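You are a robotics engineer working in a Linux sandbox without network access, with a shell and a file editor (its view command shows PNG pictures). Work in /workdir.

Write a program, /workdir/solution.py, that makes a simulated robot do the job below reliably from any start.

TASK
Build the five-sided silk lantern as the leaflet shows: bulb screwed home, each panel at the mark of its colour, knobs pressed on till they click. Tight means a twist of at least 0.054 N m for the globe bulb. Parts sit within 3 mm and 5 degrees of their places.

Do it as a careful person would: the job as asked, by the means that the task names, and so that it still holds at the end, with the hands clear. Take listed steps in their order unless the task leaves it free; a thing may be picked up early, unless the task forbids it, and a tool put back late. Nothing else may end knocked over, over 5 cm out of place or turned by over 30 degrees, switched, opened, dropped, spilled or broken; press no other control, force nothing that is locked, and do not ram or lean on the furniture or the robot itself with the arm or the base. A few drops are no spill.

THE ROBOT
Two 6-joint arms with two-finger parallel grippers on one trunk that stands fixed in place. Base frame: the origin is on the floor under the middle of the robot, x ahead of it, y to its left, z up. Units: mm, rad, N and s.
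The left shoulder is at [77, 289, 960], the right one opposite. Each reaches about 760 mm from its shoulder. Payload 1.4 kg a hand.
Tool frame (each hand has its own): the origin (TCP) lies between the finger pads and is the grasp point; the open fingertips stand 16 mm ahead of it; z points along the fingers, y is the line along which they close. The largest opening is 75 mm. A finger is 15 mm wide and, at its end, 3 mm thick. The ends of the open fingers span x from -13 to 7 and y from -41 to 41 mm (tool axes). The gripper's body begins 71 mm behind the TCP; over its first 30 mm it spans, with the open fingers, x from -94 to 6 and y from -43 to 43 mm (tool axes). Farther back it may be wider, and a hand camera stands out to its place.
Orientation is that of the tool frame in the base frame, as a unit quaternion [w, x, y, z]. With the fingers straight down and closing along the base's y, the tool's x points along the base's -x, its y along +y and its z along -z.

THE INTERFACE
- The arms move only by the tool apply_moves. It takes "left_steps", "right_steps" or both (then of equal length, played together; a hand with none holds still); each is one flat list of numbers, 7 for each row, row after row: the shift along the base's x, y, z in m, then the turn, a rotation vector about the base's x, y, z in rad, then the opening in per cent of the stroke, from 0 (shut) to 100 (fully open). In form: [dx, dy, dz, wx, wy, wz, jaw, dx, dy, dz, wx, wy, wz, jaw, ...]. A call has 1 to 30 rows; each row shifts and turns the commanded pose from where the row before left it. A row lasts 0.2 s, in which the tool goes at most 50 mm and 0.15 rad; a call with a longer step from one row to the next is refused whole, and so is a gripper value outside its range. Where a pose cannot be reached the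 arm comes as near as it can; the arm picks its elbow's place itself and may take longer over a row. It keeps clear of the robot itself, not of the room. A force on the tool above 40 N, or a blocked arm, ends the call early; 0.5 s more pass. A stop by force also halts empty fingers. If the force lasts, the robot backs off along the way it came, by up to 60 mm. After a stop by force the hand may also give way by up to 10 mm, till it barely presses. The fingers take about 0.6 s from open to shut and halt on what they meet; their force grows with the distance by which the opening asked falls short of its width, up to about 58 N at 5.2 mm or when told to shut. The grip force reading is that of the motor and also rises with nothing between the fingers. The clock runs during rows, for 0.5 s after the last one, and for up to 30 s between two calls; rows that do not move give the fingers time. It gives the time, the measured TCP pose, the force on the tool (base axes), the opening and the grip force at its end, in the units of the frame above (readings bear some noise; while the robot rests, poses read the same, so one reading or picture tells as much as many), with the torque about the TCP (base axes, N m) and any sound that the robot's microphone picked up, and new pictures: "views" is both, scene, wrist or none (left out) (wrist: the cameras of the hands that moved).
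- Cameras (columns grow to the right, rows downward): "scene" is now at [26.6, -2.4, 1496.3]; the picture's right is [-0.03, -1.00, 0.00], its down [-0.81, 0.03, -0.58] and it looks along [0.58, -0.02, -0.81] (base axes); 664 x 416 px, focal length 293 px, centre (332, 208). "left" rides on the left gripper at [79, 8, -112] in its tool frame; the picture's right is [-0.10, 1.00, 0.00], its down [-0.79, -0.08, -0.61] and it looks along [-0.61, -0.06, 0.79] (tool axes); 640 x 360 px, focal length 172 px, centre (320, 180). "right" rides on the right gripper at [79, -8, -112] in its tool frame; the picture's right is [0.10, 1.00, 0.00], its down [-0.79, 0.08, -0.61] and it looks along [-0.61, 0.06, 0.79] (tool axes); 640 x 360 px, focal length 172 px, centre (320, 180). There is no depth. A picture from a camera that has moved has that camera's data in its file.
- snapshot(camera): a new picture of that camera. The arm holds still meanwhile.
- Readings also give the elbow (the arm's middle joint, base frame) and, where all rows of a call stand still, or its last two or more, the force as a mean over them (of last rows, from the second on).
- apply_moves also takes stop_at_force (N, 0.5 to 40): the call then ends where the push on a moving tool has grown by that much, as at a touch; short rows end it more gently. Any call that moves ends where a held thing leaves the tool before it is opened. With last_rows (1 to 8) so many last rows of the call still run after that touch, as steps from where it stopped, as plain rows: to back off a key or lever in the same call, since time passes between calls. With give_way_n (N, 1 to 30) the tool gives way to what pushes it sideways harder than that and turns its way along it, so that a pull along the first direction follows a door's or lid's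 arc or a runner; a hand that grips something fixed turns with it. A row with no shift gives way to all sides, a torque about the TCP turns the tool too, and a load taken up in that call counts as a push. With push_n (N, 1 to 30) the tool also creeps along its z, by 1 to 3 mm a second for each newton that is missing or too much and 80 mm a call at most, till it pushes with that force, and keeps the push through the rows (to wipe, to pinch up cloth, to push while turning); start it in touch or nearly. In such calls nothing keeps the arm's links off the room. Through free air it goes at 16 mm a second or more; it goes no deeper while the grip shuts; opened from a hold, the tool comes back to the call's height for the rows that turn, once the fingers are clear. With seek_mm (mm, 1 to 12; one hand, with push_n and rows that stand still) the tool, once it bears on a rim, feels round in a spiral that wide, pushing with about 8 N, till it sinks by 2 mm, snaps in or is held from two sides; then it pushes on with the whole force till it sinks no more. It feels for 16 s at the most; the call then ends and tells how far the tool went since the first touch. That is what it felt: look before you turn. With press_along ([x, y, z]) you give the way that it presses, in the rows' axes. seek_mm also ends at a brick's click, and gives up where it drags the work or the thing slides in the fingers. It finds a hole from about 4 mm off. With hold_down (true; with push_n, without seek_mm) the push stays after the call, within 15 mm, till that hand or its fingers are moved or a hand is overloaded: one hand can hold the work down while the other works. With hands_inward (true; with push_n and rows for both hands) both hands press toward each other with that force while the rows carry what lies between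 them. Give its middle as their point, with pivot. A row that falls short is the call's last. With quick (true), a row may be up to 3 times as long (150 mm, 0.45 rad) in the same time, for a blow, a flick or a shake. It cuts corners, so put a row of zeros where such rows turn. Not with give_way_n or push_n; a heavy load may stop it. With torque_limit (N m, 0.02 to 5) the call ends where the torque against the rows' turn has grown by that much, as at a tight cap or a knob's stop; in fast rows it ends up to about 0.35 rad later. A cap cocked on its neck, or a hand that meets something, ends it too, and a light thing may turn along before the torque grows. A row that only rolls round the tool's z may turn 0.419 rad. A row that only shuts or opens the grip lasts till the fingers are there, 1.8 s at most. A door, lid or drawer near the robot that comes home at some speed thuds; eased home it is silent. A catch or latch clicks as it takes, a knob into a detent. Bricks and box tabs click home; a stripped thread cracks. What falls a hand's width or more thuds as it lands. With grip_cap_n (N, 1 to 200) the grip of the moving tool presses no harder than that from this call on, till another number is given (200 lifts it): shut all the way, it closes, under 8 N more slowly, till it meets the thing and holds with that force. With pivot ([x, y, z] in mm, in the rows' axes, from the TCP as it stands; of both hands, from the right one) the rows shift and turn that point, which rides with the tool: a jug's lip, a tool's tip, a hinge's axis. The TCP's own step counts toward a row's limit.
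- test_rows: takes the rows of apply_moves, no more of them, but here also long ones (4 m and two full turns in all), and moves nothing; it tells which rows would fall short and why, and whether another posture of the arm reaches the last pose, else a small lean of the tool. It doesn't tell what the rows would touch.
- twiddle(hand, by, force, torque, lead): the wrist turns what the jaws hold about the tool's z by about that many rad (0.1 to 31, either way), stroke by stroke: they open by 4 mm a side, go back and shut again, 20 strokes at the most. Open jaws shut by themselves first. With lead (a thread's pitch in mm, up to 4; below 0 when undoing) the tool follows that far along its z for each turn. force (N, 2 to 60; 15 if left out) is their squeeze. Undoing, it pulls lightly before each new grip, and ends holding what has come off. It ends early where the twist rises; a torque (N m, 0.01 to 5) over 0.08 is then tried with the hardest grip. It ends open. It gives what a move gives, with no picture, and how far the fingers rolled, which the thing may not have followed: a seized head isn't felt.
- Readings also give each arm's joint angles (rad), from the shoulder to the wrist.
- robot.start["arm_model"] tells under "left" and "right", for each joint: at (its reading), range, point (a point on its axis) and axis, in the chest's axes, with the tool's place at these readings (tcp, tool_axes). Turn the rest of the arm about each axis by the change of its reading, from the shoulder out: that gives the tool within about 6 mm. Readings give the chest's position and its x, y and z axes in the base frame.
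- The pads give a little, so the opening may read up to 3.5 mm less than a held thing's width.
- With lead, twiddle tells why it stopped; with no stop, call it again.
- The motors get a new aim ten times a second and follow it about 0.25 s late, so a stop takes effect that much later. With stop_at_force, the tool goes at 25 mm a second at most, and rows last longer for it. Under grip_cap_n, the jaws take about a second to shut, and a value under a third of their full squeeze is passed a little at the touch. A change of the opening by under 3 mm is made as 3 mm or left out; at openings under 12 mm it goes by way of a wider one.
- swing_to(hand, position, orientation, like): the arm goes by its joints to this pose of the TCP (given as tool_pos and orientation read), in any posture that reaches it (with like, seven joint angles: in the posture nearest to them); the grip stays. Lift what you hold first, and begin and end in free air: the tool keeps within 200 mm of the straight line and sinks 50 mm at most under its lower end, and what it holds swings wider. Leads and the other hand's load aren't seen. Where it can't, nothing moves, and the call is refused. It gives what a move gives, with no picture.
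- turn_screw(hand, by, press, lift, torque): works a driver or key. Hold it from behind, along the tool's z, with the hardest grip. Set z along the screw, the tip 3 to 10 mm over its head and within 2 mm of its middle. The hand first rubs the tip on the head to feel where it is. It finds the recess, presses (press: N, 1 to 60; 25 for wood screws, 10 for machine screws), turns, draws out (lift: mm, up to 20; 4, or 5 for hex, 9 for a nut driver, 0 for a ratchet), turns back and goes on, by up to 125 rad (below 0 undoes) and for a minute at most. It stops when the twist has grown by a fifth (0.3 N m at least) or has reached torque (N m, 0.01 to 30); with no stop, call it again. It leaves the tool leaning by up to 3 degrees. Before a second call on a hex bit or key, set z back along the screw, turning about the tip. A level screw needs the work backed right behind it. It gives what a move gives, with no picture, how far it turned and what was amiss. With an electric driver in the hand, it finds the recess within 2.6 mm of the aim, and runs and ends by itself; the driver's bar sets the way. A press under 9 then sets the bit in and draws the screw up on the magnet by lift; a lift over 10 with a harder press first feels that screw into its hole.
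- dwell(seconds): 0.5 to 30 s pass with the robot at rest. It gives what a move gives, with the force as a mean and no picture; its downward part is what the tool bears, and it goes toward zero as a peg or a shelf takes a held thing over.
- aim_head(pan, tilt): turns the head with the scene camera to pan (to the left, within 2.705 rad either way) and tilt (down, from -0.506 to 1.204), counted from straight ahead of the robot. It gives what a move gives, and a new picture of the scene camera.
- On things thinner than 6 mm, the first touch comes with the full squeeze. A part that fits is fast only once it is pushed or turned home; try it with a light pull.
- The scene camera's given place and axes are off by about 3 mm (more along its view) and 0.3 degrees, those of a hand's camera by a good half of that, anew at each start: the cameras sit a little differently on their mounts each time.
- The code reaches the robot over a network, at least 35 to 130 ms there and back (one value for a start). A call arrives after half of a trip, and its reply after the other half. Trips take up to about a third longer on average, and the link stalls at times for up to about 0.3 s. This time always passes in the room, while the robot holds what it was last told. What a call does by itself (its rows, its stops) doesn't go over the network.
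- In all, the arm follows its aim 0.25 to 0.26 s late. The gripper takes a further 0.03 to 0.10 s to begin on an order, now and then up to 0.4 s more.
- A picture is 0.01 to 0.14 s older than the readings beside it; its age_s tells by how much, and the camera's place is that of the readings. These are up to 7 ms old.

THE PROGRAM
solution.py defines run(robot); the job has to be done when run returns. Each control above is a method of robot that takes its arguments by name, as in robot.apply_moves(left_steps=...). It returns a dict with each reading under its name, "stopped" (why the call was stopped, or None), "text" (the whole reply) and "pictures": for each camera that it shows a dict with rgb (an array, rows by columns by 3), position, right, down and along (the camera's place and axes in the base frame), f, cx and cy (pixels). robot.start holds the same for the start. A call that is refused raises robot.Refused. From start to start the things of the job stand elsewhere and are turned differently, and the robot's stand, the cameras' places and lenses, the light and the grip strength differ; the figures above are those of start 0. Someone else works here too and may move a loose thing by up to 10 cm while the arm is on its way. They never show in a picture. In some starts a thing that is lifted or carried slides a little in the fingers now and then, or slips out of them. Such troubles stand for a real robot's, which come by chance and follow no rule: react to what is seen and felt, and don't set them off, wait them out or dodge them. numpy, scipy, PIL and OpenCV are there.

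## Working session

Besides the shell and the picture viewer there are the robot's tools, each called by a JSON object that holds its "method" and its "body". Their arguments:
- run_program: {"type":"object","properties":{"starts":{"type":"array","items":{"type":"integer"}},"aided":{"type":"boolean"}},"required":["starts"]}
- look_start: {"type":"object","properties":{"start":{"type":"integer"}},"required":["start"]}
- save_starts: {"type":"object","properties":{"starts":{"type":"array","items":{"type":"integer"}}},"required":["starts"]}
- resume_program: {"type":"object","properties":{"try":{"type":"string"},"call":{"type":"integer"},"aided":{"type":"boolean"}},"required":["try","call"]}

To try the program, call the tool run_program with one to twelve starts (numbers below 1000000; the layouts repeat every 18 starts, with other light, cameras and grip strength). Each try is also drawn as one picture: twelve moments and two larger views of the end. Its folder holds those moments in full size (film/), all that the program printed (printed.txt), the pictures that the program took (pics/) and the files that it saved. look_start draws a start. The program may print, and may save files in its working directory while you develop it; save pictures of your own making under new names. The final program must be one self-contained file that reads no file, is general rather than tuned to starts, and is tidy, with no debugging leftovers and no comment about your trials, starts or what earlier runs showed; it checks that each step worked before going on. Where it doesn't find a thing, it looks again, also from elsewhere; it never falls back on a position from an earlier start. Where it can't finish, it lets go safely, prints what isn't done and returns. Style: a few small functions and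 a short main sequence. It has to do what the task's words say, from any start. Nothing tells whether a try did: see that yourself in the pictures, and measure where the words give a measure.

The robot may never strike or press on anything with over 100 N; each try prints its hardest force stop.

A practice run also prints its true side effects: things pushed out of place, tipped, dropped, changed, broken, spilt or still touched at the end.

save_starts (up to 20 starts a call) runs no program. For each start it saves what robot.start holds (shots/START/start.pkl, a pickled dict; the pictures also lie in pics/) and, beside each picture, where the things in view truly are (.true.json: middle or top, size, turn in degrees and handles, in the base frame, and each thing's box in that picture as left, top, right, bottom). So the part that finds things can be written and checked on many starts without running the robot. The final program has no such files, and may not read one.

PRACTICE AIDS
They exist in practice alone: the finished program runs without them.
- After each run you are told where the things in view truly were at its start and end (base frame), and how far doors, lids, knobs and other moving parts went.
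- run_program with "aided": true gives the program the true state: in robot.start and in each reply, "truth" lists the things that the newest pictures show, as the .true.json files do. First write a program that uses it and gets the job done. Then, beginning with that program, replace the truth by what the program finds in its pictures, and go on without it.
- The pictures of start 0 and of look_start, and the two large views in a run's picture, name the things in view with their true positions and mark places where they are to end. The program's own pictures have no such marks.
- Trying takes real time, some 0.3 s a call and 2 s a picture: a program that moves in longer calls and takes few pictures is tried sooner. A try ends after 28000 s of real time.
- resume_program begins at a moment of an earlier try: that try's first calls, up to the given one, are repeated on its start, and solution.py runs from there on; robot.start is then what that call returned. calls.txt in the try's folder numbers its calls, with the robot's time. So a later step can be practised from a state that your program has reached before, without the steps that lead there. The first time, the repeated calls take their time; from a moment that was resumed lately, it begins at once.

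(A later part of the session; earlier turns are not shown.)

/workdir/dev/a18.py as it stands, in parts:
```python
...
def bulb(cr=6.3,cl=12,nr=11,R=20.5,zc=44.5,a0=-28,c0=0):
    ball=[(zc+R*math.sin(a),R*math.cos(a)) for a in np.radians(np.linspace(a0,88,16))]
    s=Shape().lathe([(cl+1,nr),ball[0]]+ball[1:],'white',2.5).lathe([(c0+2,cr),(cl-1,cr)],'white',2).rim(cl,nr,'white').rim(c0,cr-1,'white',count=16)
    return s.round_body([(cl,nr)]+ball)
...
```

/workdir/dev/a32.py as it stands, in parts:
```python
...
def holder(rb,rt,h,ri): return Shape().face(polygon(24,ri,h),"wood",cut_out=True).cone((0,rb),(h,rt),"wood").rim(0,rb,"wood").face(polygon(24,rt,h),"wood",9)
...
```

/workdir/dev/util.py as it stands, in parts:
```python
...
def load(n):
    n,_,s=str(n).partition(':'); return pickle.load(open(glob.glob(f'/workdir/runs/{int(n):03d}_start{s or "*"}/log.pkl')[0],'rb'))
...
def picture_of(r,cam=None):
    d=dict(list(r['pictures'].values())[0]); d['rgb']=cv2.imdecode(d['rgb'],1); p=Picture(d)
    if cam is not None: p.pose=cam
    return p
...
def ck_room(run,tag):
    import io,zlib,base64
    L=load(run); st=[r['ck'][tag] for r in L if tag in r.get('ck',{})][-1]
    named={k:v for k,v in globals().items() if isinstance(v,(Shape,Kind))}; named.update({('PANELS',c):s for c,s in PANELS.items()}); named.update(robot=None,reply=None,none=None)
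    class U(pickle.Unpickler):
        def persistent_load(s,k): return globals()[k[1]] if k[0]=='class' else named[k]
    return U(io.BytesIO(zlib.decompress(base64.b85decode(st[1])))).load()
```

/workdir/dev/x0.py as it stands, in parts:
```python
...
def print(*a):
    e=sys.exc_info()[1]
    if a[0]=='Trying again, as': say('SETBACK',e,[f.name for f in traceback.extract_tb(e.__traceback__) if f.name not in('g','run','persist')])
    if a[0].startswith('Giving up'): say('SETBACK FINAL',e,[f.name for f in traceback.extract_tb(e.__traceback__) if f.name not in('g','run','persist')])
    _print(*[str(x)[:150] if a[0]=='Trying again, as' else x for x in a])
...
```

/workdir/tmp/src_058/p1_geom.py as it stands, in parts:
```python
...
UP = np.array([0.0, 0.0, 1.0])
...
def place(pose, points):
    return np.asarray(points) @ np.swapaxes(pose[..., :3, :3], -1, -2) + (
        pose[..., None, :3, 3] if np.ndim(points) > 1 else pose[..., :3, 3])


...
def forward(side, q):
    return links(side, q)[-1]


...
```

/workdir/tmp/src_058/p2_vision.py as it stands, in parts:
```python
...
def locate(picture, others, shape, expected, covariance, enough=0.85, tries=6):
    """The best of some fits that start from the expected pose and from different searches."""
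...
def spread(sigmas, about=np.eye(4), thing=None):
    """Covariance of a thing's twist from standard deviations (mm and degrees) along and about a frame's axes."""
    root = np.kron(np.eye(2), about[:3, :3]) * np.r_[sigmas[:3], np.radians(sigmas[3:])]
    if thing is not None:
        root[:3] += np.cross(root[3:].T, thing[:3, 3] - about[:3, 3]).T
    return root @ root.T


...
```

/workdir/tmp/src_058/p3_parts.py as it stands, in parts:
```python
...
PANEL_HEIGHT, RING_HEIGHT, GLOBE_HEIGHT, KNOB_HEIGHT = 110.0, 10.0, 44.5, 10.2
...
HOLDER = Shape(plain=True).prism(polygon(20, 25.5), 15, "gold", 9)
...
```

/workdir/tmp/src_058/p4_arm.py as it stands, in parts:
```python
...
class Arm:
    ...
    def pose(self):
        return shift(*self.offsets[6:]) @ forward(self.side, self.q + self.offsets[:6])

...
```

View /workdir/tmp/a.png

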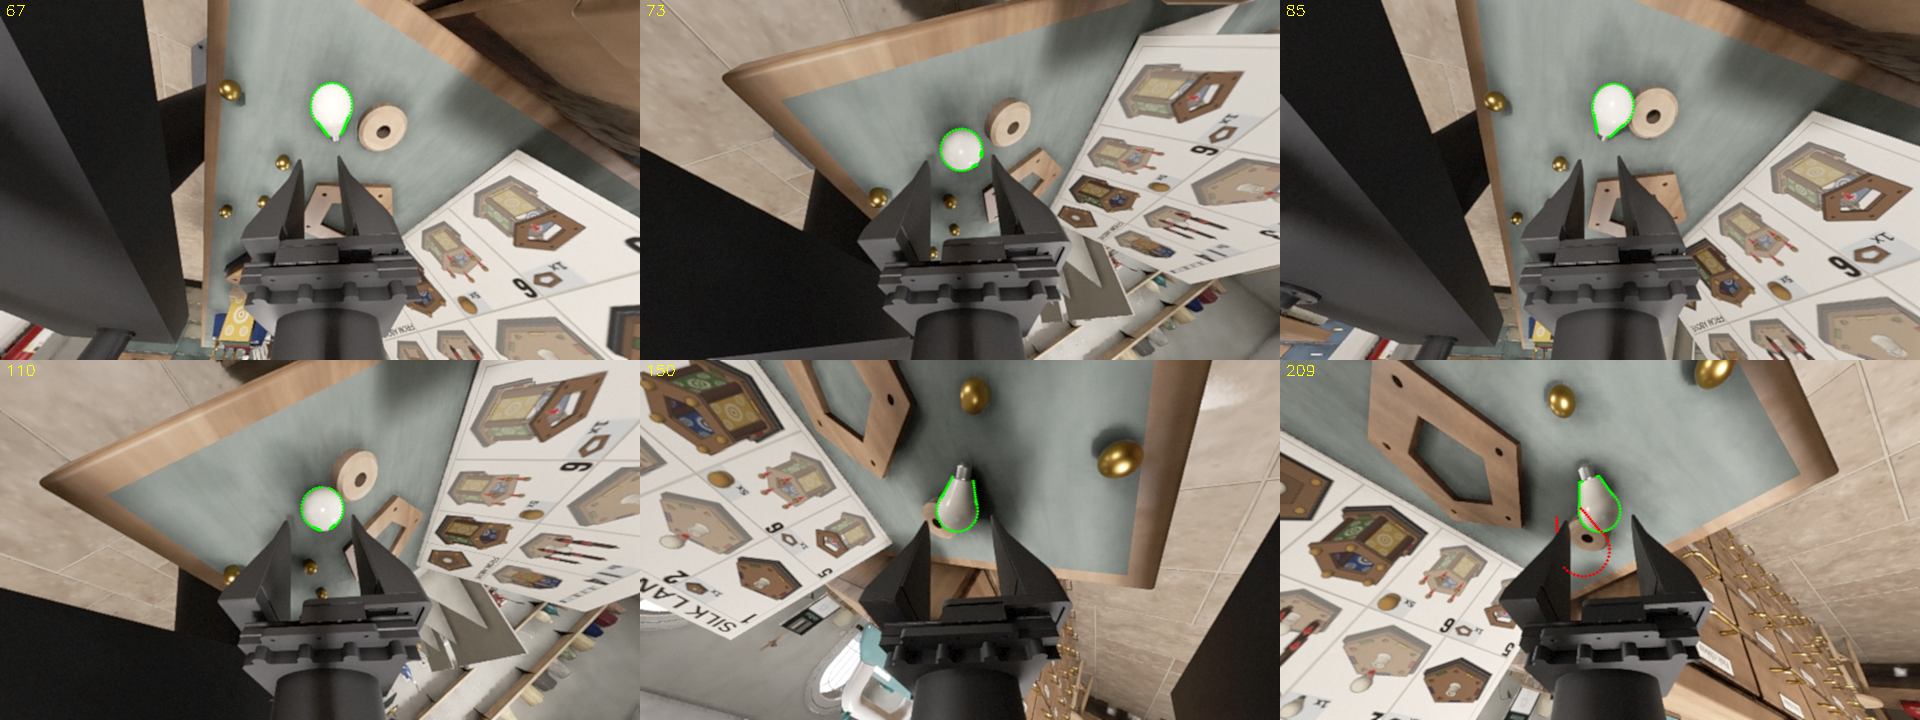

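```bash
cd /workdir; awk '$1<=20' runs/058_start93/say.txt | cut -c1-160; for s in 108 94 102 106 107 91 93 95 96 99 103 105; do echo $s $(grep -h "spot holder" runs/058_start$s/say.txt | head -2 | cut -c1-80); done; for r in 053 054; do for d in runs/${r}_start*; do echo $d $(grep -h "spot holder" $d/say.txt | head -2 | cut -c1-80); done; done
```

```text
5   spot base [342.2 -158.6 740.2] 0.55
5   spot ring [403.0 122.1 740.1] 0.63
5   spot panel rack [317.3 -391.0 740.3] 0.20
5   spot post rack [448.7 -438.7 740.4] 0.23
5   spot bulb [316.3 246.6 745.5] 0.86
5   spot holder [356.7 280.3 740.0] 0.43
5   spot knob [208.1 57.2 740.1] 0.67
5   spot knob [268.8 190.8 740.0] 0.65
5   spot knob [258.3 5.5 740.1] 0.60
5   spot knob [196.3 252.5 740.0] 0.42
5   spot knob [262.1 107.5 740.1] 0.40
5 CHECKPOINT s0
7   calibrate left 81 0.79 [-0.5 0.4 -0.8 -0.0 -0.0 -0.0]
7     l see base 309/0.88 [-6.2 27.9 -9.5 0.6 5.0 3.7] 
10   calibrate right 101 0.97 [-0.4 1.3 1.0 0.0 -0.0 -0.0]
10     r see base 312/0.95 [-1.7 22.9 -3.0 3.1 -0.5 -0.2] 
11 CHECKPOINT s1
11 ['blue', 'red', 'yellow', 'green', 'purple'] ['panel', 'panel', 'panel', 'panel', 'panel']
13     r see panel rack 244/0.68 [-5.3 -3.2 2.3 -0.0 0.3 0.3] 
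14 CHECKPOINT s2
14 ['blue', 'red', 'yellow', 'green', 'purple'] ['yellow panel', 'blue panel', 'green panel', 'red panel', 'purple panel']
14   work place [328.0 -132.0 740.0] [-15.2 26.8 -0.1 -0.0 -0.0 -20.6] [0.3 0.5 0.3 0.3 0.3]
16     r see base 287/0.95 [1.2 0.3 -1.0 0.1 -0.1 -0.1] 
19     r see base 277/0.97 [-0.4 1.0 0.2 0.1 -0.0 0.1] 
108 5 spot holder [515.4 340.6 740.0] 0.81
94 5 spot holder [541.3 442.2 740.0] 0.47
102 5 spot holder [360.3 436.1 740.0] 0.76
106 5 spot holder [453.0 387.9 740.1] 0.53
107 5 spot holder [508.6 431.2 740.1] 0.52
91 5 spot holder [360.3 280.0 740.0] 0.45
93 5 spot holder [356.7 280.3 740.0] 0.43
95 5 spot holder [411.6 280.7 740.1] 0.61
96 5 spot holder [356.9 287.3 740.0] 0.44
99 5 spot holder [462.6 404.9 740.0] 0.44
103 5 spot holder [271.5 284.1 740.1] 0.55
105 5 spot holder [361.9 386.4 740.0] 0.60
runs/053_start54 5 spot holder [670.6 -483.9 740.9] 0.16
runs/053_start55 5 spot holder [361.2 285.4 740.0] 0.35
runs/053_start57 5 spot holder [359.1 285.8 740.0] 0.25
runs/053_start58 5 spot holder [557.1 447.1 740.2] 0.23
runs/053_start60 5 spot holder [354.6 284.8 740.0] 0.41
runs/053_start61 5 spot holder [460.7 343.8 739.9] 0.82
runs/053_start63 5 spot holder [464.7 414.7 740.0] 0.39
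runs/053_start64 5 spot holder [434.4 375.1 740.1] 0.22
runs/053_start66 5 spot holder [357.7 440.9 739.9] 0.72
runs/053_start67 5 spot holder [267.1 282.7 740.0] 0.37
runs/053_start69 5 spot holder [363.8 388.0 739.9] 0.52
runs/053_start71 5 spot holder [499.9 438.0 740.0] 0.52
runs/054_start72 5 spot holder [507.7 332.7 740.0] 0.85
runs/054_start73 5 spot holder [357.5 285.9 740.0] 0.35
runs/054_start74 5 spot holder [392.9 253.9 740.0] 0.47
runs/054_start76 5 spot holder [543.2 441.4 740.1] 0.55
runs/054_start77 5 spot holder [407.8 282.2 740.0] 0.43
runs/054_start80 5 spot holder [355.6 282.7 740.0] 0.45
runs/054_start83 5 spot holder [468.0 286.2 740.1] 0.43
runs/054_start84 5 spot holder [362.4 435.4 740.0] 0.77
runs/054_start86 5 spot holder [413.1 338.9 740.0] 0.55
runs/054_start88 5 spot holder [462.5 388.1 740.1] 0.53
runs/054_start89 5 spot holder [509.5 434.0 740.2] 0.52
runs/054_start90 5 spot holder [518.2 332.4 740.1] 0.67
```

```bash
cd /workdir; cat src/p2*.py; cat dev/util.py; cat dev/x0.py
```

```text
# ---------------------------------------------------------------- pictures

# Hue and its spread (degrees), then the ranges of saturation and brightness, all from log(RGB).
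MATERIALS = {
    "wood": (61, 11, 0.27, 1.1, 3.7, 9.0),
    "walnut": (50, 13, 0.3, 1.4, 2.4, 4.3),
    "brass": (74, 10, 0.75, 9.0, 2.8, 9.0),
    "gold": (71, 12, 0.23, 9.0, 2.6, 9.0),
    "white": (0, 999, -1.0, 0.26, 4.85, 9.0),
    "ivory": (65, 18, -1.0, 0.36, 3.9, 9.0),
    "any": (0, 999, -1.0, 9.0, 0.0, 9.0),
    "black": (0, 999, -1.0, 1.2, 0.0, 4.45),
    "red": (30, 11, 0.6, 9.0, 2.6, 9.0),
    "yellow": (82, 8, 0.6, 9.0, 3.3, 9.0),
    "green": (135, 22, 0.3, 9.0, 2.6, 9.0),
    "blue": (255, 18, 0.35, 9.0, 2.4, 9.0),
    "purple": (303, 18, 0.35, 9.0, 2.4, 9.0),
}
COLOURS = ("red", "yellow", "green", "blue", "purple")
BLENDS = {"silk": dict.fromkeys(COLOURS, 1.0), "glass": {"white": 1.0, "ivory": 0.45},
          "pine": {"wood": 1.0, "walnut": 0.6}, "polish": {"brass": 1.0, "gold": 0.6}}
LAYER = {name: k for k, name in enumerate([*MATERIALS, *BLENDS])}


def within(value, low, high, soft):
    return np.clip(np.minimum(value - low, high - value) / soft + 0.5, 0, 1)


def tones(rgb):
    r, g, b = np.moveaxis(np.log(rgb + 8), -1, 0)
    warm, sunny = r - g, (r + g - 2 * b) / math.sqrt(3)
    return np.degrees(np.arctan2(sunny, warm)), np.hypot(warm, sunny), (r + g + b) / 3


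class Picture:
    """A camera picture with its pose and, for each material, a map of how much a pixel looks like it."""

    def __init__(self, data):
        self.rgb = np.asarray(data["rgb"], np.float32)
        self.focal, self.centre = data["f"], np.array([data["cx"], data["cy"]]) - 0.5
        self.pose = shift(*data["position"])
        self.pose[:3, :3] = Rotation.from_matrix(np.c_[data["right"], data["down"], data["along"]]).as_matrix()
        hue, saturation, brightness = tones(cv2.GaussianBlur(self.rgb, (0, 0), 0.5))
        maps = [np.exp(-0.5 * (wrapped(hue - h, 360) / spread) ** 2) * within(saturation, s0, s1, 0.16)
                * within(brightness, b0, b1, 0.8) for h, spread, s0, s1, b0, b1 in MATERIALS.values()]
        maps += [np.max([share * maps[LAYER[name]] for name, share in blend.items()], 0) for blend in BLENDS.values()]
        self.maps = np.array(maps, np.float32)
        self.maps[:, [0, -1]] = self.maps[:, :, [0, -1]] = 0

    @property
    def eye(self):
        return self.pose[:3, 3]

    def pixels(self, points):
        local = (points - self.eye) @ self.pose[:3, :3]
        return local[..., :2] / np.maximum(local[..., 2:], 1.0) * self.focal + self.centre

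    def on_level(self, pixel, z):
        ray = self.pose[:3, :3] @ np.r_[(pixel - self.centre) / self.focal, 1.0]
        return self.eye + ray * (z - self.eye[2]) / ray[2]

    def contains(self, pixels):
        return np.all((pixels > 3) & (pixels < np.array(self.rgb.shape[1::-1]) - 4), -1)

    def likeness(self, layer, pixels):
        height, width = self.maps.shape[1:]
        u, v = np.moveaxis(pixels + 0.5, -1, 0)
        return self.maps[layer, v.clip(0, height - 1).astype(int), u.clip(0, width - 1).astype(int)]

    def outward(self, points, tangents):
        """Pixels of edge points, and the edges' normals there, pointing away from the material."""
        pixels = self.pixels(points)
        along = unit(self.pixels(points + 0.1 * tangents) - pixels)
        return pixels, np.stack([-along[..., 1], along[..., 0]], -1)

    def find_edges(self, pixels, normals, layers, reach):
        """Offsets along the normals to the nearest steps out of each material, their quality, and how well they are lit."""
        steps = np.arange(-reach - 2, reach + 2.01, 0.5)
        line = pixels[:, None] + steps[:, None] * normals[:, None]
        beside = (normals[:, ::-1] * [0.7, -0.7])[:, None]
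        profile = sum(cv2.remap(self.rgb, (line + k * beside).astype(np.float32), None, cv2.INTER_CUBIC,
                                borderMode=cv2.BORDER_REPLICATE) for k in (-1, 0, 1)) / 3
        like = self.likeness(layers[:, None], line)
        slope = np.linalg.norm(profile[:, 2:] - profile[:, :-2], axis=2)
        before, peak, after = slope[:, 1:-3], slope[:, 2:-2], slope[:, 3:-1]
        quality = ((peak >= before) & (peak >= after) & (peak > 5)) * peak / (peak + 15) \
            * like[:, :-6] * (1.25 - like[:, 6:]) * np.exp(-0.5 * (steps[3:-3] / reach) ** 2)
        rows, best = np.arange(len(pixels)), quality.argmax(1)
        a, b, c = before[rows, best], peak[rows, best], after[rows, best]
        offsets = steps[3:-3][best] + 0.25 * (a - c) / np.minimum(a - 2 * b + c, -1e-6)
        return offsets, quality[rows, best], np.interp(profile.max((1, 2)), (25, 50), (0.15, 1))


# ---------------------------------------------------------------- shapes, and fitting them to pictures

def hidden(points, eye, solids):
    """Which points have a convex solid between them and the eye."""
    mask = np.zeros(len(points), bool)
    for planes in solids:
        start = points @ planes[:, :3].T + planes[:, 3]
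        rate = (eye - points) @ planes[:, :3].T
        cross = -start / np.where(np.abs(rate) < 1e-9, 1e-9, rate)
        enter = np.where(rate <= -1e-9, cross, 0).max(1)
        mask |= np.maximum(enter, 0) < np.where(rate > -1e-9, cross, 1).min(1)
    return mask


class Shape:
    """The edges that a thing shows, each with its material on the left, and the convex bodies that it is made of.

    A plain thing is of one material throughout, so that only its silhouette shows."""

    def __init__(self, plain=False):
        self.plain, self.edges, self.cones, self.balls, self.bodies, self.corners = plain, [], [], [], [], []

    def face(self, corners, material, step=3.0, cut_out=False, sides=None):
        """A flat face, counter-clockwise from outside; cut_out makes it a patch within that material."""
        corners = np.asarray(corners, float)
        normal = unit(np.cross(corners - corners.mean(0), np.roll(corners, -1, 0) - corners.mean(0)).sum(0))
        for k in range(len(corners)) if sides is None else sides:
            a, b = corners[k], corners[(k + 1) % len(corners)]
            for part in np.linspace(0, 1, max(1, round(np.linalg.norm(b - a) / step)) + 2)[1:-1]:
                self.edges.append([*(a + part * (b - a)), *unit(a - b if cut_out else b - a), LAYER[material],
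                                   self.plain, *normal])
        return self

    def prism(self, outline, height, material, step=3.0):
        low, high = np.asarray(outline, float), np.asarray(outline) + height * UP
        for k in range(len(low)):
            self.face([low[k - 1], low[k], high[k], high[k - 1]], material, step)
        return self.face(high, material, step).face(low[::-1], material, step).body(np.r_[low, high])

    def rim(self, z, radius, material, count=24):
        """The lower end of a cylinder's wall."""
        for x, y, _ in polygon(count, 1.0):
            self.edges.append([radius * x, radius * y, z, -y, x, 0, LAYER[material], self.plain, x, y, 0])
        return self

    def cone(self, low, high, material, step=3.0):
        """A wall turned about z, between two (height, radius) pairs."""
        slope = (high[1] - low[1]) / (high[0] - low[0])
        for z, r in np.linspace(low, high, round((high[0] - low[0]) / step) + 3)[1:-1]:
            self.cones.append([z, r, slope, LAYER[material]])
        return self.turned(low, high)

    def ball(self, z, radius, material):
        self.balls.append((z * UP, radius, LAYER[material]))
        return self.turned(*[(z + radius * math.sin(a), radius * math.cos(a)) for a in np.linspace(-1.3, 1.3, 5)])

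    def turned(self, *profile):
        return self.body(np.vstack([polygon(10, r, z) for z, r in profile]))

    def body(self, corners):
        self.bodies.append(np.unique(ConvexHull(corners).equations.round(5), axis=0))
        self.corners.extend(corners)
        return self

    def solids(self, pose, grow=0.0):
        """The bodies, each as its bounding planes."""
        back = inv(pose)
        return [planes @ back - [0, 0, 0, grow] for planes in self.bodies]

    def distance(self, pose, points):
        """How far the points are from the bodies at the least."""
        local = place(inv(pose), points)
        found = np.maximum(local - np.max(self.corners, 0), np.min(self.corners, 0) - local).max(-1)
        near = found < 70
        found[near] = np.maximum(found[near], np.min(
            [(local[near] @ planes[:, :3].T + planes[:, 3]).max(-1) for planes in self.bodies], 0))
        return found

    def filling(self):
        """Points about a finger's width apart that fill the bodies."""
        ticks = [np.linspace(a, b, int((b - a) / 14) + 2) for a, b in zip(np.min(self.corners, 0), np.max(self.corners, 0))]
        points = box_corners(*ticks)
        return np.r_[points[self.distance(np.eye(4), points) < 4], self.corners[::3]]

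    def outline(self, pose, eye, others=()):
        """Points, tangents and materials of the edges that can be seen from the eye."""
        local = place(inv(pose), eye)
        edges, parts = np.reshape(self.edges, (-1, 11)), [np.zeros((0, 7))]
        edges = edges[(unit(local - edges[:, :3]) * edges[:, 8:]).sum(1) > 0.1 * (1 - edges[:, 7]), :8]
        z, r, slope, layer = np.reshape(self.cones, (-1, 4)).T
        cosine = (r + slope * (local[2] - z)) / math.hypot(*local[:2])
        for angle in heading(local) + np.arccos(cosine.clip(-1, 1)) * [[-1], [1]]:
            normals = np.c_[np.cos(angle), np.sin(angle), -slope]
            points = np.c_[r[:, None] * normals[:, :2], z]
            parts.append(np.c_[points, unit(np.cross(local - points, normals)), layer][np.abs(cosine) < 1])
        for centre, radius, layer in self.balls:
            sine = min(radius / np.linalg.norm(local - centre), 1.0)
            normals = polygon(round(9 * radius ** 0.5), math.sqrt(1 - sine ** 2), sine) @ along(local - centre)[:3, :3].T
            points = centre + radius * normals
            parts.append(np.c_[points, unit(np.cross(local - points, normals)), np.full(len(points), layer)])
        found = np.r_[edges, np.insert(np.vstack(parts), 7, self.plain, 1)]
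        points, tangents = place(pose, found[:, :3]), found[:, 3:6] @ pose[:3, :3].T
        behind = points + 200 * found[:, 7:] * unit(points - eye)
        seen = ~hidden(behind, eye, self.solids(pose, -0.2)) & ~hidden(points, eye, others)
        return points[seen], tangents[seen], found[seen, 6].astype(int)


class Group:
    """Shapes that are fast to each other, each given with its pose in the group's frame."""

    def __init__(self, *members):
        self.members = list(members)

    def solids(self, pose, grow=0.0):
        return [solid for shape, at in self.members for solid in shape.solids(pose @ at, grow)]

    def distance(self, pose, points):
        return np.min([shape.distance(pose @ at, points) for shape, at in self.members], 0)

    def outline(self, pose, eye, others=()):
        solids = [shape.solids(pose @ at, -0.3) for shape, at in self.members]
        parts = [shape.outline(pose @ at, eye, sum(solids[:k] + solids[k + 1:], list(others)))
                 for k, (shape, at) in enumerate(self.members)]
        return tuple(map(np.concatenate, zip(*parts)))


def scores(picture, outline, origin, twists, gaps):
    """How well an outline parts its materials from the rest, when nudged by each twist; gaps are in pixels."""
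    points, tangents, layers = (values[::len(outline[0]) // 100 + 1] for values in outline)
    points = points + twists[:, None, :3] + np.cross(twists[:, None, 3:], points - origin)
    pixels, normals = picture.outward(points, tangents)
    normals *= np.resize(gaps, len(layers))[:, None]
    parted = picture.likeness(layers, pixels - normals) - picture.likeness(layers, pixels + normals)
    return parted.sum(1) / max(len(layers), 8)


def narrow(picture, others, shape, expected, covariance, random):
    """Draw poses from the covariance, and then ever closer round those that suit the picture best."""
    root, mean, scatter = np.linalg.cholesky(covariance), np.zeros(6), 1.3 * np.eye(6)
    outline = shape.outline(expected, picture.eye, others)
    size = picture.focal / np.linalg.norm(picture.eye - expected[:3, 3])
    for widest in np.clip(size * np.array([9, 7, 5, 3, 2]), 2.5, 16):
        draws = mean + random.normal(size=(800, 6)) @ scatter.T
        merit = scores(picture, outline, expected[:3, 3], draws @ root.T, np.geomspace(2, widest, 3))
        best = draws[np.argsort(0.003 * (draws ** 2).sum(1) - merit)[:20]]
        mean, scatter = best[:8].mean(0), np.linalg.cholesky(np.cov(best.T) + 0.1 * scatter @ scatter.T)
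    return nudged(expected, root @ best[0])


def locate(picture, others, shape, expected, covariance, enough=0.85, tries=6):
    """The best of some fits that start from the expected pose and from different searches."""
    random, task = np.random.default_rng(0), (picture, others, shape, expected, covariance)
    fits = [Fit(*task, reaches=(8, 6, 4, 3, 2, 1.5))]
    while len(fits) <= tries and not any(fit.share > enough for fit in fits):
        fits.append(Fit(*task, narrow(*task, random)))
    return max(fits, key=lambda fit: fit.count * fit.share)


def scan(picture, shape, cells, step, allowed=None):
    """The poses that suit the picture best, one for each cell: a pose that is shifted over a square of 100 mm."""
    ticks = np.arange(-50, 50, step)
    twists = np.c_[box_corners(ticks, ticks, [0]), np.zeros((len(ticks) ** 2, 3))]
    found = []
    for cell in cells:
        free = twists[allowed(cell, twists[:, :3])] if allowed else twists
        if len(free):
            merit = scores(picture, shape.outline(cell, picture.eye), cell[:3, 3], free, (1.5, 0.4 * step))
            found.append((merit.max(), nudged(cell, free[merit.argmax()])))
    return [pose for _, pose in sorted(found, key=lambda pair: -pair[0])]


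def spread(sigmas, about=np.eye(4), thing=None):
    """Covariance of a thing's twist from standard deviations (mm and degrees) along and about a frame's axes."""
    root = np.kron(np.eye(2), about[:3, :3]) * np.r_[sigmas[:3], np.radians(sigmas[3:])]
    if thing is not None:
        root[:3] += np.cross(root[3:].T, thing[:3, 3] - about[:3, 3]).T
    return root @ root.T


class Fit:
    """A shape's pose fitted to the edges in a picture, held near an expected pose; other solids may hide it in part.

    Glare and blur make all edges seem to lie a little in or out, which is a seventh unknown (in pixels)."""
    EDGE_NOISE, EDGE_BIAS = 0.5, 0.3

    def __init__(self, picture, others, shape, expected, covariance, start=None, reaches=(5, 4, 3, 2, 1.5)):
        self.pose = expected if start is None else start
        prior = np.linalg.inv(block_diag(covariance, self.EDGE_BIAS ** 2))
        for reach in reaches:
            rows, gaps, quality, light = self.measure(picture, others, shape, reach)
            step, off = np.zeros(7), np.r_[twist_to(self.pose, expected), 0]
            for _ in range(5):
                misfit = gaps - rows @ step
                weights = (quality > 0.08) / (1 + (misfit / (0.3 * reach)) ** 2) ** 2 / self.EDGE_NOISE ** 2
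                information = rows.T * weights @ rows + prior
                step = np.linalg.solve(information, rows.T @ (weights * gaps) + prior @ off)
            self.pose = nudged(self.pose, step[:6])
        self.covariance = np.linalg.inv(information)[:6, :6]
        self.information = np.linalg.inv(self.covariance) - prior[:6, :6]
        agree = (quality > 0.08) & (np.abs(misfit) < 0.6)
        self.count, self.share = agree.sum(), agree.sum() / max(np.maximum(light, agree).sum(), 14)
        self.good = self.share > (0.33 if self.count > 80 else 0.4)

    def measure(self, picture, others, shape, reach):
        points, tangents, layers = shape.outline(self.pose, picture.eye, others)
        pixels, normals = picture.outward(points, tangents)
        keep = picture.contains(pixels)
        if not keep.any():
            return np.zeros((0, 7)), *np.zeros((3, 0))
        points, pixels, normals = points[keep], pixels[keep], normals[keep]
        depth = (points - picture.eye) @ picture.pose[:3, 2]
        pull = np.c_[normals * picture.focal, -((pixels - picture.centre) * normals).sum(1)] / depth[:, None]
        pull = pull @ picture.pose[:3, :3].T
        rows = np.c_[pull, np.cross(points - self.pose[:3, 3], pull), np.ones(len(pull))]
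        return (rows, *picture.find_edges(pixels, normals, layers[keep], reach))


import sys,glob,pickle,os,json,time
_src=''.join(open(f).read() for f in sorted(glob.glob('/workdir/src/p*.py')))
exec(compile(_src,'src','exec'))
np.set_printoptions(precision=2,suppress=True,linewidth=180)
def overlay(pic,items,sc=3,box=None,gamma=0.7,rad=6):
    im=cv2.resize((255*(pic.rgb[:,:,::-1]/255.)**gamma).astype(np.uint8),None,fx=sc,fy=sc,interpolation=cv2.INTER_CUBIC)
    for k,P in enumerate(items):
        if isinstance(P,tuple): P=P[0].outline(P[1],pic.eye,P[2] if len(P)>2 else ())[0]
        for u in pic.pixels(np.array(P,float).reshape(-1,3)):
            if np.all(np.abs(u)<5000): cv2.circle(im,tuple(((u+.5)*sc*8-4).astype(int)),rad,[(0,255,0),(0,0,255),(255,255,0),(255,0,255)][k%4],-1,cv2.LINE_AA,3)
    if box is not None: box=[int(max(b,0)) for b in box]; im=im[box[1]*sc:box[3]*sc,box[0]*sc:box[2]*sc]
    return im
def sheet(ims,cols,name='/workdir/tmp/a.png'):
    H=max(i.shape[0] for i in ims); W=max(i.shape[1] for i in ims); rows=(len(ims)+cols-1)//cols
    g=np.zeros((rows*H,cols*W,3),np.uint8)
    for k,i in enumerate(ims): g[k//cols*H:k//cols*H+i.shape[0],k%cols*W:k%cols*W+i.shape[1]]=i
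    cv2.imwrite(name,g)
def load(n):
    n,_,s=str(n).partition(':'); return pickle.load(open(glob.glob(f'/workdir/runs/{int(n):03d}_start{s or "*"}/log.pkl')[0],'rb'))
def truth_base(t): return upright(t['centre'],rad(t['yaw']+90))@shift(-10.13,0,-30)
def shots(n):
    out=[]
    last={}
    for r in load(n):
        last.update({k:v for k,v in r.items() if k.endswith('opening')})
        if 'cam' in r:
            p=Picture(r['pictures'][r['arm']]); p.pose=r['cam']; p.r=r; p.tool=r['tool']; p.occ=gripper_shape(last[r['arm']+'_opening']).solids(r['tool'],1.0); out.append(p)
    return out
def fitparams(fn,par,views,free,reaches=(3,2,1.5,1.5,1.2,1.2),sig=(3,3,3,2,2,2),verbose=True):
    """views: list of [pic, pose, others]; poses are refitted (weak prior); par dict; free names"""
    n=len(free); exp=[v[1].copy() for v in views]
    for reach in reaches:
        H=np.eye(n)*1e-2; g=np.zeros(n); keepers=[]; tot=0; ok=0; ss=0
        S=fn(**par); Sd=[fn(**{**par,k:par[k]+1e-3}) for k in free]
        for v,e in zip(views,exp):
            pic,P,oth=v; pts,tan,lay=S.outline(P,pic.eye,oth); px,nr=pic.outward(pts,tan); keep=pic.contains(px)
            D=[]
            for s in Sd:
                p2=s.outline(P,pic.eye,oth)[0]
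                if len(p2)!=len(pts):
                    from scipy.spatial import cKDTree; p2=p2[cKDTree(p2).query(pts)[1]]
                D.append((((pic.pixels(p2)-px)*nr).sum(1)/1e-3).clip(-20,20))
            D=np.array(D).T[keep]
            f=Fit.__new__(Fit); f.pose=P; A,gap,ql,_=f.measure(pic,oth,S,reach); A=A[:,:6]
            w=(ql>0.08)/(1+(gap/(0.4*reach))**2)**2/0.25
            pr=np.linalg.inv(spread(sig)); Hpp=A.T*w@A+pr; bp=A.T@(w*gap)+pr@twist_to(P,e); Hpd=A.T*w@D
            Hi=np.linalg.inv(Hpp); H+=D.T*w@D-Hpd.T@Hi@Hpd; g+=D.T@(w*gap)-Hpd.T@Hi@bp; keepers.append((Hi,bp,Hpd))
            good=(ql>0.08)&(np.abs(gap)<0.6); tot+=len(gap); ok+=good.sum(); ss+=(gap[good]**2).sum()
        d=np.linalg.solve(H,g)
        for k,x in zip(free,d): par[k]+=x
        for v,(Hi,bp,Hpd) in zip(views,keepers): v[1]=nudged(v[1],Hi@(bp-Hpd@d))
    if verbose: print({k:(round(float(par[k]),2),round(float(s),2)) for k,s in zip(free,np.sqrt(np.diag(np.linalg.inv(H))))},ok,tot,round((ss/max(ok,1))**.5,2))
    return par
def probe(pic,pts):
    px=pic.pixels(np.array(pts,float)).round().astype(int); return np.array(tones(cv2.blur(pic.rgb,(3,3))[px[:,1],px[:,0]])).T

def picture_of(r,cam=None):
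    d=dict(list(r['pictures'].values())[0]); d['rgb']=cv2.imdecode(d['rgb'],1); p=Picture(d)
    if cam is not None: p.pose=cam
    return p
def cases(run,key=''):
    for r in load(run):
        for c in r.get('refit',[]):
            if key in c['tag']:
                get=lambda n: globals()[n] if isinstance(n,str) else globals()[n[0]][n[1]]
                yield dict(c,n=r['n'],pic=picture_of(r,c['cam']),shape=Group(*[(get(n),at) for n,at in c['members']]),others=[o.astype(float) for o in c['others']],truth=r.get('truth'))
if os.path.exists('/workdir/tmp/a.png'): os.remove('/workdir/tmp/a.png')
def ck_room(run,tag):
    import io,zlib,base64
    L=load(run); st=[r['ck'][tag] for r in L if tag in r.get('ck',{})][-1]
    named={k:v for k,v in globals().items() if isinstance(v,(Shape,Kind))}; named.update({('PANELS',c):s for c,s in PANELS.items()}); named.update(robot=None,reply=None,none=None)
    class U(pickle.Unpickler):
        def persistent_load(s,k): return globals()[k[1]] if k[0]=='class' else named[k]
    return U(io.BytesIO(zlib.decompress(base64.b85decode(st[1])))).load()
# ---- experiment helpers
import sys,pickle,io,base64,zlib,time,traceback
np.set_printoptions(precision=1,suppress=True,linewidth=200)
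LOG=[]; CUR={}
DEG=np.array([1,1,1,57.3,57.3,57.3])
def fmt(v): return '['+' '.join('%.1f'%x for x in v)+']'
TXT=[]
def say(*a,loud=False):
    TXT.append(' '.join(map(str,(CUR['robot'].n,*a))))
    if loud: print(TXT[-1][:200] if 'Traceback' not in TXT[-1] else TXT[-1])
class Rec:
    """robot wrapper that logs"""
    def __init__(s,robot): s._r=robot; s.start=robot.start; s.Refused=robot.Refused; s.n=0; s.truth=robot.start.get('truth'); LOG.append(dict(robot.start,call='start',n=0)); CUR['robot']=s
    def __getattr__(s,k):
        f=getattr(s._r,k)
        def g(**kw):
            r=f(**kw); s.n+=1
            if r.get('truth'): s.truth=r['truth']
            e=dict(r,call=k,n=s.n,kw={a:b for a,b in kw.items() if 'steps' not in a})
            e['pictures']={c:dict(p,rgb=cv2.imencode('.png',np.asarray(p['rgb'],np.uint8))[1]) for c,p in r['pictures'].items()}
            LOG.append(e)
            extra=[l for l in r['text'].split('\n') if l and not l.startswith(('time','left_','right_','chest','head','left joints','right joints','stops so far'))]
            if r.get('stopped') or (extra and k not in('snapshot','aim_head')): say('  [%s]'%k,r.get('stopped') or '',*extra,loud=True)
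            return r
        return g
def things(T,name): return [t for t in T or [] if name in t['name']]
def truth_base(t): return upright(t['centre'],rad(t['yaw']+90))@shift(-10.13,0,-30)
def save(): pickle.dump(LOG,open('log.pkl','wb')); open('say.txt','w').write('\n'.join(TXT)+'\n')
def guard(f):
    def run(robot):
        try: f(Rec(robot))
        except Setback as e: say('SETBACK',e,[f.name for f in traceback.extract_tb(e.__traceback__) if f.name not in('g','run')],loud=True)
        except Exception: say(traceback.format_exc()[-1000:],loud=True)
        finally: save()
    return run
_locate=locate; _fi=Fit.__init__
def _fi2(s,*a,**k): _fi(s,*a,**k); CUR.setdefault('fits',[]).append(s); del CUR['fits'][:-8]
Fit.__init__=_fi2
def locate(pic,oth,shape,expected,cov,*a,**k):
    f=_locate(pic,oth,shape,expected,cov,*a,**k); CUR['fit']=(f,[(pic,oth)],shape,expected); CUR['cov']=cov; return f
_pi=Picture.__init__
def _pi2(s,data):
    _pi(s,data); s.entry=next((r for r in reversed(LOG) if r['pictures']),None)
Picture.__init__=_pi2
def _logfit(tag,own=None):
    f,views,shape,E=CUR['fit']; names={id(v):k for k,v in _named().items()}
    for pic,oth in views:
        e=pic.entry
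        e.setdefault('fits',[]).append((tag,pic.pixels(shape.outline(f.pose,pic.eye,oth)[0]),pic.pixels(shape.outline(E,pic.eye,oth)[0]))); e['cam']=pic.pose.copy()
        e.setdefault('refit',[]).append(dict(tag=tag,members=[(names.get(id(m)),at) for m,at in getattr(shape,'members',[(shape,np.eye(4))])],E=E,cov=CUR['cov'],others=[o.astype(np.float32) for o in oth],cam=pic.pose.copy(),pose=f.pose,share=f.share,count=f.count,mates=[p.entry['n'] for p,_ in views]))
    d=twist_to(E,f.pose) if own is None else twist_to(inv(own)@E,inv(own)@f.pose)
    say('   ',tag,'%d/%.2f'%(f.count,f.share),fmt(d*DEG),'' if f.good else 'BAD')
_see,_held=Room.see,Room.see_held
def see(s,arm,thing,*a,**k):
    r=_see(s,arm,thing,*a,**k); _logfit(arm.name[0]+' see '+thing.name); return r
def see_held(s,arm,looker,*a,**k):
    CUR['fits']=[]; r=_held(s,arm,looker,*a,**k)
    if r: CUR['fit']=(min(CUR['fits'],key=lambda f:np.abs(f.pose-arm.pose@arm.hold).sum()),*CUR['fit'][1:])
    _logfit(looker.name[0]+' held '+arm.held.name,arm.pose); return r
Room.see,Room.see_held=see,see_held
def wrap(name,before=None,after=None,owner=None):
    f=getattr(owner,name) if owner else globals()[name]
    def g(*a,**k):
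        if before: before(*a,**k)
        r=f(*a,**k)
        if after: after(r,*a,**k)
        return r
    setattr(owner,name,g) if owner else globals().__setitem__(name,g)
lean=lambda P: round(math.degrees(math.acos(np.clip(-P[2,2],-1,1))))
wrap('take',lambda room,part,m: say('HOLDING' if m.arm.held else 'TAKE',part.name,m.arm.name,'cost %.1f'%m.cost,'lean',lean(m.start@m.grasp),lean(m.end@m.grasp),fmt(m.start[:3,3])),lambda r,room,part,m: say('  gripped',m.arm.opening,fmt(twist_to(inv(m.grasp),m.arm.hold)*DEG),'F',fmt(m.arm.force)))
def relp(arm,seat,tag):
    t=twist_to(np.eye(4),inv(seat)@arm.pose@arm.hold)*DEG; say('  ',tag,fmt(t),'F',fmt(seat[:3,:3].T@arm.force),'o',arm.opening); return t[2]
wrap('enter',lambda room,arm,host,at,*a: CUR.__setitem__('seat',lambda: host.pose@at))
def _rel(tag): return lambda r,arm,*a,**k: relp(arm,CUR['seat'](),tag) if arm.held and CUR.get('seat') is not None else None
wrap('glide',None,_rel('glide'),Arm); wrap('stir',None,_rel('STIR'),Arm); wrap('bear',None,_rel('bear'),Arm); wrap('dip',None,_rel('dip'),Arm); wrap('settle',None,_rel('settle'),Arm)
wrap('let_go',lambda *a,**k: CUR.__setitem__('seat',None))
_follow=Arm.follow
def follow(s,postures,push=0.0,**k):
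    q0,a0=s.q,s.aim
    try: _follow(s,postures,push,**k)
    finally: LOG[-1]['follow']=dict(arm=s.name,q0=q0,aim0=a0,goal=np.array(postures),aim=s.aim,q=s.q,push=push,force=s.force,held=s.held and s.held.name)
Arm.follow=follow
def _named():
    out={k:v for k,v in globals().items() if isinstance(v,(Shape,Kind))}
    for k,v in list(globals().items()):
        if isinstance(v,dict) and k.isupper() and k!='CUR': out.update({(k,c):s for c,s in v.items() if isinstance(s,Shape)})
    return out
def checkpoint(room,tag):
    names={id(v):k for k,v in _named().items()}; names[id(room.robot)]='robot'
    if LOG[-1]['call']=='snapshot': room.left.read(room.robot.dwell(seconds=0.5))
    class P(pickle.Pickler):
        def persistent_id(s,o):
            if isinstance(o,type) and o.__name__ in globals() and globals()[o.__name__] is o and o.__module__==Room.__module__: return ('class',o.__name__)
            if isinstance(o,dict) and 'pictures' in o: return 'reply'
            if isinstance(o,Picture): return 'none'
            return names.get(id(o))
    buf=io.BytesIO(); P(buf).dump(room); LOG[-1].setdefault('ck',{})[tag]=(room.robot.n,base64.b85encode(zlib.compress(buf.getvalue()))); say('CHECKPOINT',tag)
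def restore(robot):
    named=_named(); named.update(robot=robot,reply=robot.start,none=None)
    class U(pickle.Unpickler):
        def persistent_load(s,k): return globals()[k[1]] if k[0]=='class' else named[k]
    robot.n=STATE[0]; LOG[0]['n']=robot.n
    return U(io.BytesIO(zlib.decompress(base64.b85decode(STATE[1])))).load()
def report(room,key):
    T=room.robot.truth; b=things(T,'base')
    if not b: return
    B=truth_base(b[0])
    say('   truth',*['%s %s y%d t%s;'%(t['name'].split()[0 if 'panel' in t['name'] else -1],fmt(place(inv(B),np.array(t['centre']))),wrapped(t['yaw']-b[0]['yaw']-90,360),t.get('tilt')) for t in things(T,key) if np.linalg.norm(np.array(t['centre'][:2])-B[:2,3])<110])

_print=print
def print(*a):
    e=sys.exc_info()[1]
    if a[0]=='Trying again, as': say('SETBACK',e,[f.name for f in traceback.extract_tb(e.__traceback__) if f.name not in('g','run','persist')])
    if a[0].startswith('Giving up'): say('SETBACK FINAL',e,[f.name for f in traceback.extract_tb(e.__traceback__) if f.name not in('g','run','persist')])
    _print(*[str(x)[:150] if a[0]=='Trying again, as' else x for x in a])
_travel=Room.travel
def travel(s,arm,pose,jaw=None):
    try: _travel(s,arm,pose,jaw)
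    except Setback as e:
        if 'no way' in str(e): g=arm.posture(pose); say('NOWAY',fmt(arm.q*57.3),fmt(g*57.3),'leeway %.2f'%leeway(g),fmt(s.clearance(arm,np.array([arm.q,g]),arm.opening,place(arm.hold,arm.held.shape.filling()) if arm.held else ())))
        raise
Room.travel=travel
wrap('look_on',None,lambda r,room,arm: say('  witness at',fmt(place(inv(arm.held.pose)@arm.other.pose,arm.other.mount[:3,3])),'lean',lean(arm.other.pose)))
wrap('calibrate',None,lambda r,arm: say('  calibrate',arm.name,CUR['fit'][0].count,'%.2f'%CUR['fit'][0].share,fmt(twist_to(np.eye(4),inv(arm.pose)@CUR['fit'][0].pose)*DEG)),Arm)
wrap('feel_table',lambda arm: CUR.__setitem__('z',arm.offsets[8]),lambda r,arm: say('  table felt dz %.1f'%(arm.offsets[8]-CUR['z']),'F',fmt(arm.force)))
wrap('spot',None,lambda r,room,thing,pic: say('  spot',thing.name,fmt(r.pose[:3,3]),'%.2f'%r.clarity))
```

```bash
cd /workdir/dev; cat b7.py; cat > t.py <<'E'
from util import *
room=ck_room('58:93','s3')
print('holder',room.holder.pose[:3,3],'bulb',room.bulb.pose[:3,3], 'left offs',room.left.offsets[:6]*57.3,room.left.offsets[6:])
L=load('58:93')
for r in L:
    if r['n'] in (67,69,73,85,87,91,110,150,209) and 'cam' in r:
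        pic=picture_of(r,r['cam'])
        f=locate(pic,(),HOLDER,room.holder.pose,spread((15,15,0.1,0.05,0.05,1)))
        c=[c for c in r['refit'] if 'bulb' in c['tag']][-1]
        tb=[t for t in r['truth'] if 'bulb' in t['name']]
        print(r['n'],'holder',f.pose[:3,3],f.count,round(f.share,2),'globe',place(c['pose'],GLOBE_HEIGHT*UP),'eye',pic.eye,[ (t['centre'],t['yaw']) for t in tb], [t['name'] for t in r['truth']][-3:])
for r in L:
    if r['n'] in (72,74,149,151) and 'follow' in r:
        F=r['follow']; print(r['n'],'goal',forward(1,F['goal'][-1])[:3,3],'got',forward(1,F['q'])[:3,3],'axes',forward(1,F['q'])[:3,:3].T)
E
python t.py
```

```text
from util import *
L=load(sys.argv[1]); a,b=int(sys.argv[2]),int(sys.argv[3])
for r in L:
    if a<=r['n']<=b and 'left_tool_pos' in r:
        f=r.get('follow'); arm=f['arm'] if f else 'left'
        print(r['n'],r['call'],arm,r[arm+'_tool_pos'],'F',r[arm+'_wrist_force'],'o',r[arm+'_opening'],np.degrees(np.array(r[arm+'_joint angles'])[JOINTS]).round(),(r['stopped'] or '')[:30])
        if f and len(f['goal'])<9: print('      goals',[np.degrees(q).round().astype(int).tolist() for q in f['goal'][::2]])
holder [356.73 280.28 739.99] bulb [316.3  246.58 745.53] left offs [ 2.88  0.33 -1.2  -2.36  3.87 -1.89] [-1.13 -4.8   0.23]
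67 holder [370.28 283.01 739.99] 16 0.67 globe [307.   283.67 759.81] eye [280.62 321.09 940.9 ] [([302.0, 276.0, 756.0], -57.0)] ['brass ball knob', 'brass ball knob', 'brass ball knob']
69 holder [372.85 282.45 739.99] 21 0.88 globe [309.61 283.11 762.5 ] eye [259.13 394.91 910.67] [([302.0, 276.0, 756.0], -57.0)] ['brass ball knob', 'brass ball knob', 'brass ball knob']
73 holder [370.44 284.92 739.99] 20 0.83 globe [309.03 283.64 760.25] eye [267.66 391.95 889.92] [([302.0, 276.0, 756.0], -57.0)] ['brass ball knob', 'brass ball knob', 'brass ball knob']
85 holder [369.65 280.61 739.99] 13 0.5 globe [327.27 280.21 759.62] eye [303.36 323.31 940.53] [([316.0, 273.0, 757.0], -6.0)] ['brass ball knob', 'brass ball knob', 'brass ball knob']
87 holder [371.84 286.94 739.99] 16 0.67 globe [328.97 284.14 760.96] eye [259.13 399.68 898.85] [([316.0, 273.0, 757.0], -6.0)] ['brass ball knob', 'brass ball knob', 'brass ball knob']
91 holder [370.82 286.33 739.99] 14 0.58 globe [328.4  283.4  760.52] eye [265.31 394.21 879.48] [([316.0, 273.0, 757.0], -6.0)] ['brass ball knob', 'brass ball knob', 'brass ball knob']
110 holder [375.98 285.55 739.99] 18 0.75 globe [326.08 280.88 761.41] eye [282.69 387.69 889.55] [([310.0, 269.0, 756.0], -6.0)] ['brass ball knob', 'brass ball knob', 'brass ball knob']
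150 holder [373.92 281.36 739.99] 13 0.54 globe [332.29 267.15 761.41] eye [221.55 206.17 882.93] [([312.0, 260.0, 757.0], 25.0)] ['brass ball knob', 'brass ball knob', 'brass ball knob']
209 holder [377.18 279.2  739.99] 14 0.47 globe [334.37 266.83 812.46] eye [232.47 230.88 899.67] [([311.0, 259.0, 756.0], 26.0)] ['brass ball knob', 'brass ball knob', 'brass ball knob']
72 goal [275.13 296.96 789.54] got [275.7  297.65 789.7 ] axes [[ 0.04  0.97 -0.24]
 [ 0.95  0.04  0.31]
 [ 0.31 -0.24 -0.92]]
74 goal [289.72 291.34 757.98] got [281.52 292.49 757.5 ] axes [[ 0.02  0.97 -0.23]
 [ 0.96  0.04  0.28]
 [ 0.28 -0.23 -0.93]]
149 goal [298.67 271.72 794.23] got [297.56 271.02 791.8 ] axes [[-0.26 -0.97  0.01]
 [-0.85  0.22 -0.47]
 [ 0.45 -0.13 -0.88]]
151 goal [318.67 269.64 760.52] got [308.77 269.15 765.1 ] axes [[-0.27 -0.96  0.02]
 [-0.86  0.23 -0.45]
 [ 0.43 -0.14 -0.89]]
```

```bash
cd /workdir; awk '$1>=14 && $1<=125' runs/058_start108/say.txt | cut -c1-150; cd dev; python b7.py 58:108 22 32 | grep -v goals | cut -c1-150
```

```text
14 CHECKPOINT s2
14 ['blue', 'red', 'yellow', 'green', 'purple'] ['yellow panel', 'blue panel', 'green panel', 'red panel', 'purple panel']
14   work place [416.0 -76.0 740.0] [-125.5 -33.7 0.0 0.0 0.0 25.2] [1.5 1.7 0.4 0.4 0.6]
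16     r see base 343/0.91 [2.8 2.8 4.4 0.7 -0.6 0.2] 
19     r see base 332/0.91 [0.0 1.7 0.5 0.1 -0.1 0.1] 
25     r see base 153/0.48 [-0.1 6.8 -2.1 -2.1 0.3 -20.3] 
27     r see base 271/0.80 [0.6 -1.2 -1.3 -0.3 0.5 -1.2] 
28   [apply_moves] stopped in row 8 (right hand): the held thing left the tool; the commanded pose is now the measured one stopped in row 8 (right han
28 SETBACK the right arm was stopped: stopped in row 8 (right hand): the held thing left the tool; the commanded pose is now the measured one ['place_
32   work place [416.0 -92.0 740.0] [-12.6 -32.0 0.7 0.0 0.0 72.5] [0.6 0.5 0.7 1.5 1.9]
34     r see base 300/0.93 [-6.5 -6.5 1.7 -0.5 -0.2 3.4] 
36     r see base 292/0.88 [-0.4 -0.8 0.1 0.1 -0.1 0.0] 
42     r see base 159/0.49 [-1.5 -2.5 -0.0 -2.0 -0.3 -17.2] 
43   [apply_moves] stopped in row 11 (right hand): the held thing left the tool; the commanded pose is now the measured one stopped in row 11 (right h
43 SETBACK the right arm was stopped: stopped in row 11 (right hand): the held thing left the tool; the commanded pose is now the measured one ['place
47   work place [416.0 -84.0 740.0] [-7.8 -5.0 -0.1 0.0 0.0 94.1] [0.9 1.5 1.4 0.8 0.7]
49     r see base 238/0.68 [1.1 -4.6 -0.0 -0.2 -0.2 2.3] 
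52     r see base 240/0.71 [-0.2 -0.1 0.1 0.5 0.1 0.1] 
59   [apply_moves] stopped in row 17 (right hand): the held thing left the tool; the commanded pose is now the measured one stopped in row 17 (right h
59 SETBACK the right arm was stopped: stopped in row 17 (right hand): the held thing left the tool; the commanded pose is now the measured one ['place
63   work place [416.0 -76.0 740.0] [-7.7 2.7 -0.1 -0.0 -0.0 22.6] [1.0 0.9 1.2 1.9 2.1]
63 TAKE knob left cost 0.4 lean 0 0 [364.2 32.4 740.0]
66     l see knob 35/0.85 [0.1 -2.2 0.2 -0.1 -0.1 -0.1] 
69     l see knob 35/0.83 [-1.0 -1.2 -0.5 0.1 0.0 -0.0] 
76   table felt dz -1.6 F [0.8 -0.5 -1.6]
77     l see knob 24/0.58 [-0.9 -1.0 0.0 0.1 0.0 -0.0] 
80   gripped 17.6 [-0.4 0.0 -0.4 0.0 -0.2 0.0] F [-0.0 0.7 0.0]
82     l held knob 35/0.94 [0.8 -0.5 0.0 0.0 -0.0 0.0] 
84     l held knob 31/0.83 [-0.3 0.0 -0.0 -0.0 -0.0 -0.0] 
90     r see base 65/0.22 [-8.7 -1.7 -4.4 -0.7 1.4 -2.9] BAD
90 SETBACK the base is not where it was ['place_base', 'drag_base', 'close_in', 'approach', 'sight']
94   spot base [425.0 -85.1 740.1] 0.53
96     r see base 315/0.84 [7.8 7.8 -2.4 3.3 -1.0 -3.8] 
96   work place [416.0 -84.0 740.0] [-9.3 3.4 0.1 0.0 -0.0 41.1] [0.9 1.1 0.9 1.8 1.7]
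98     r see base 319/0.93 [-6.7 7.4 -0.1 -0.1 1.0 0.1] 
100     r see base 329/0.96 [-0.0 0.9 0.4 0.1 -0.1 0.1] 
108     r see base 143/0.45 [-2.0 3.4 0.5 -3.4 1.8 -15.8] 
110     r see base 295/0.91 [-2.0 -2.2 0.4 -1.7 0.6 -14.3] 
112     r see base 296/0.90 [-0.2 -0.8 0.3 -1.8 0.7 -0.2] 
114     r see base 292/0.89 [0.6 -1.0 -0.5 -2.1 0.5 -0.3] 
118     r see base 307/0.89 [1.0 2.5 -0.2 0.7 0.1 -0.1] 
118     r see base 311/0.90 [-0.0 0.3 -0.8 -1.1 0.6 -0.1] 
120     r see base 347/0.99 [-1.0 -2.4 0.0 -0.8 -0.2 0.1] 
122     r see base 339/0.99 [-0.4 0.3 0.1 -0.1 -0.0 -0.0] 
22 apply_moves right [538.9, -51.0, 791.8] F [-2.1, -0.9, 1.0] o 56.0 [27. 68. 40. 56. 87. -4.] 
23 apply_moves left [220.1, 469.0, 990.6] F [1.0, 1.4, 0.7] o 75.0 [-40.  -2. 104.  77.  91. -38.] 
24 apply_moves right [445.4, -76.9, 798.4] F [6.4, 0.7, -6.8] o 28.6 [ 29.  38.  96.  25.  81. -24.] 
26 apply_moves right [426.8, -77.2, 801.8] F [6.1, 4.6, -5.0] o 27.8 [ 28.  36.  99.  29.  72. -45.] 
28 apply_moves right [404.5, -99.1, 811.0] F [0.4, 0.3, -0.1] o 0.0 [ 28.  31. 104.  32.  73. -49.] stopped in row 8 (right hand):
29 swing_to left [220.1, 468.4, 990.2] F [0.7, -1.0, -0.3] o 75.0 [-39.  -2. 104.  77.  90. -38.] 
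30 swing_to left [220.1, 468.4, 990.2] F [1.0, 0.1, -0.3] o 75.0 [-39.  -2. 104.  77.  90. -38.] 
31 apply_moves left [220.1, 468.4, 990.2] F [0.3, 0.0, 0.4] o 75.0 [-39.  -2. 104.  77.  90. -38.] 
32 apply_moves right [386.9, -125.7, 843.7] F [0.2, 1.1, -0.8] o 12.0 [ 25.  26. 103.  42.  73. -51.] 
```

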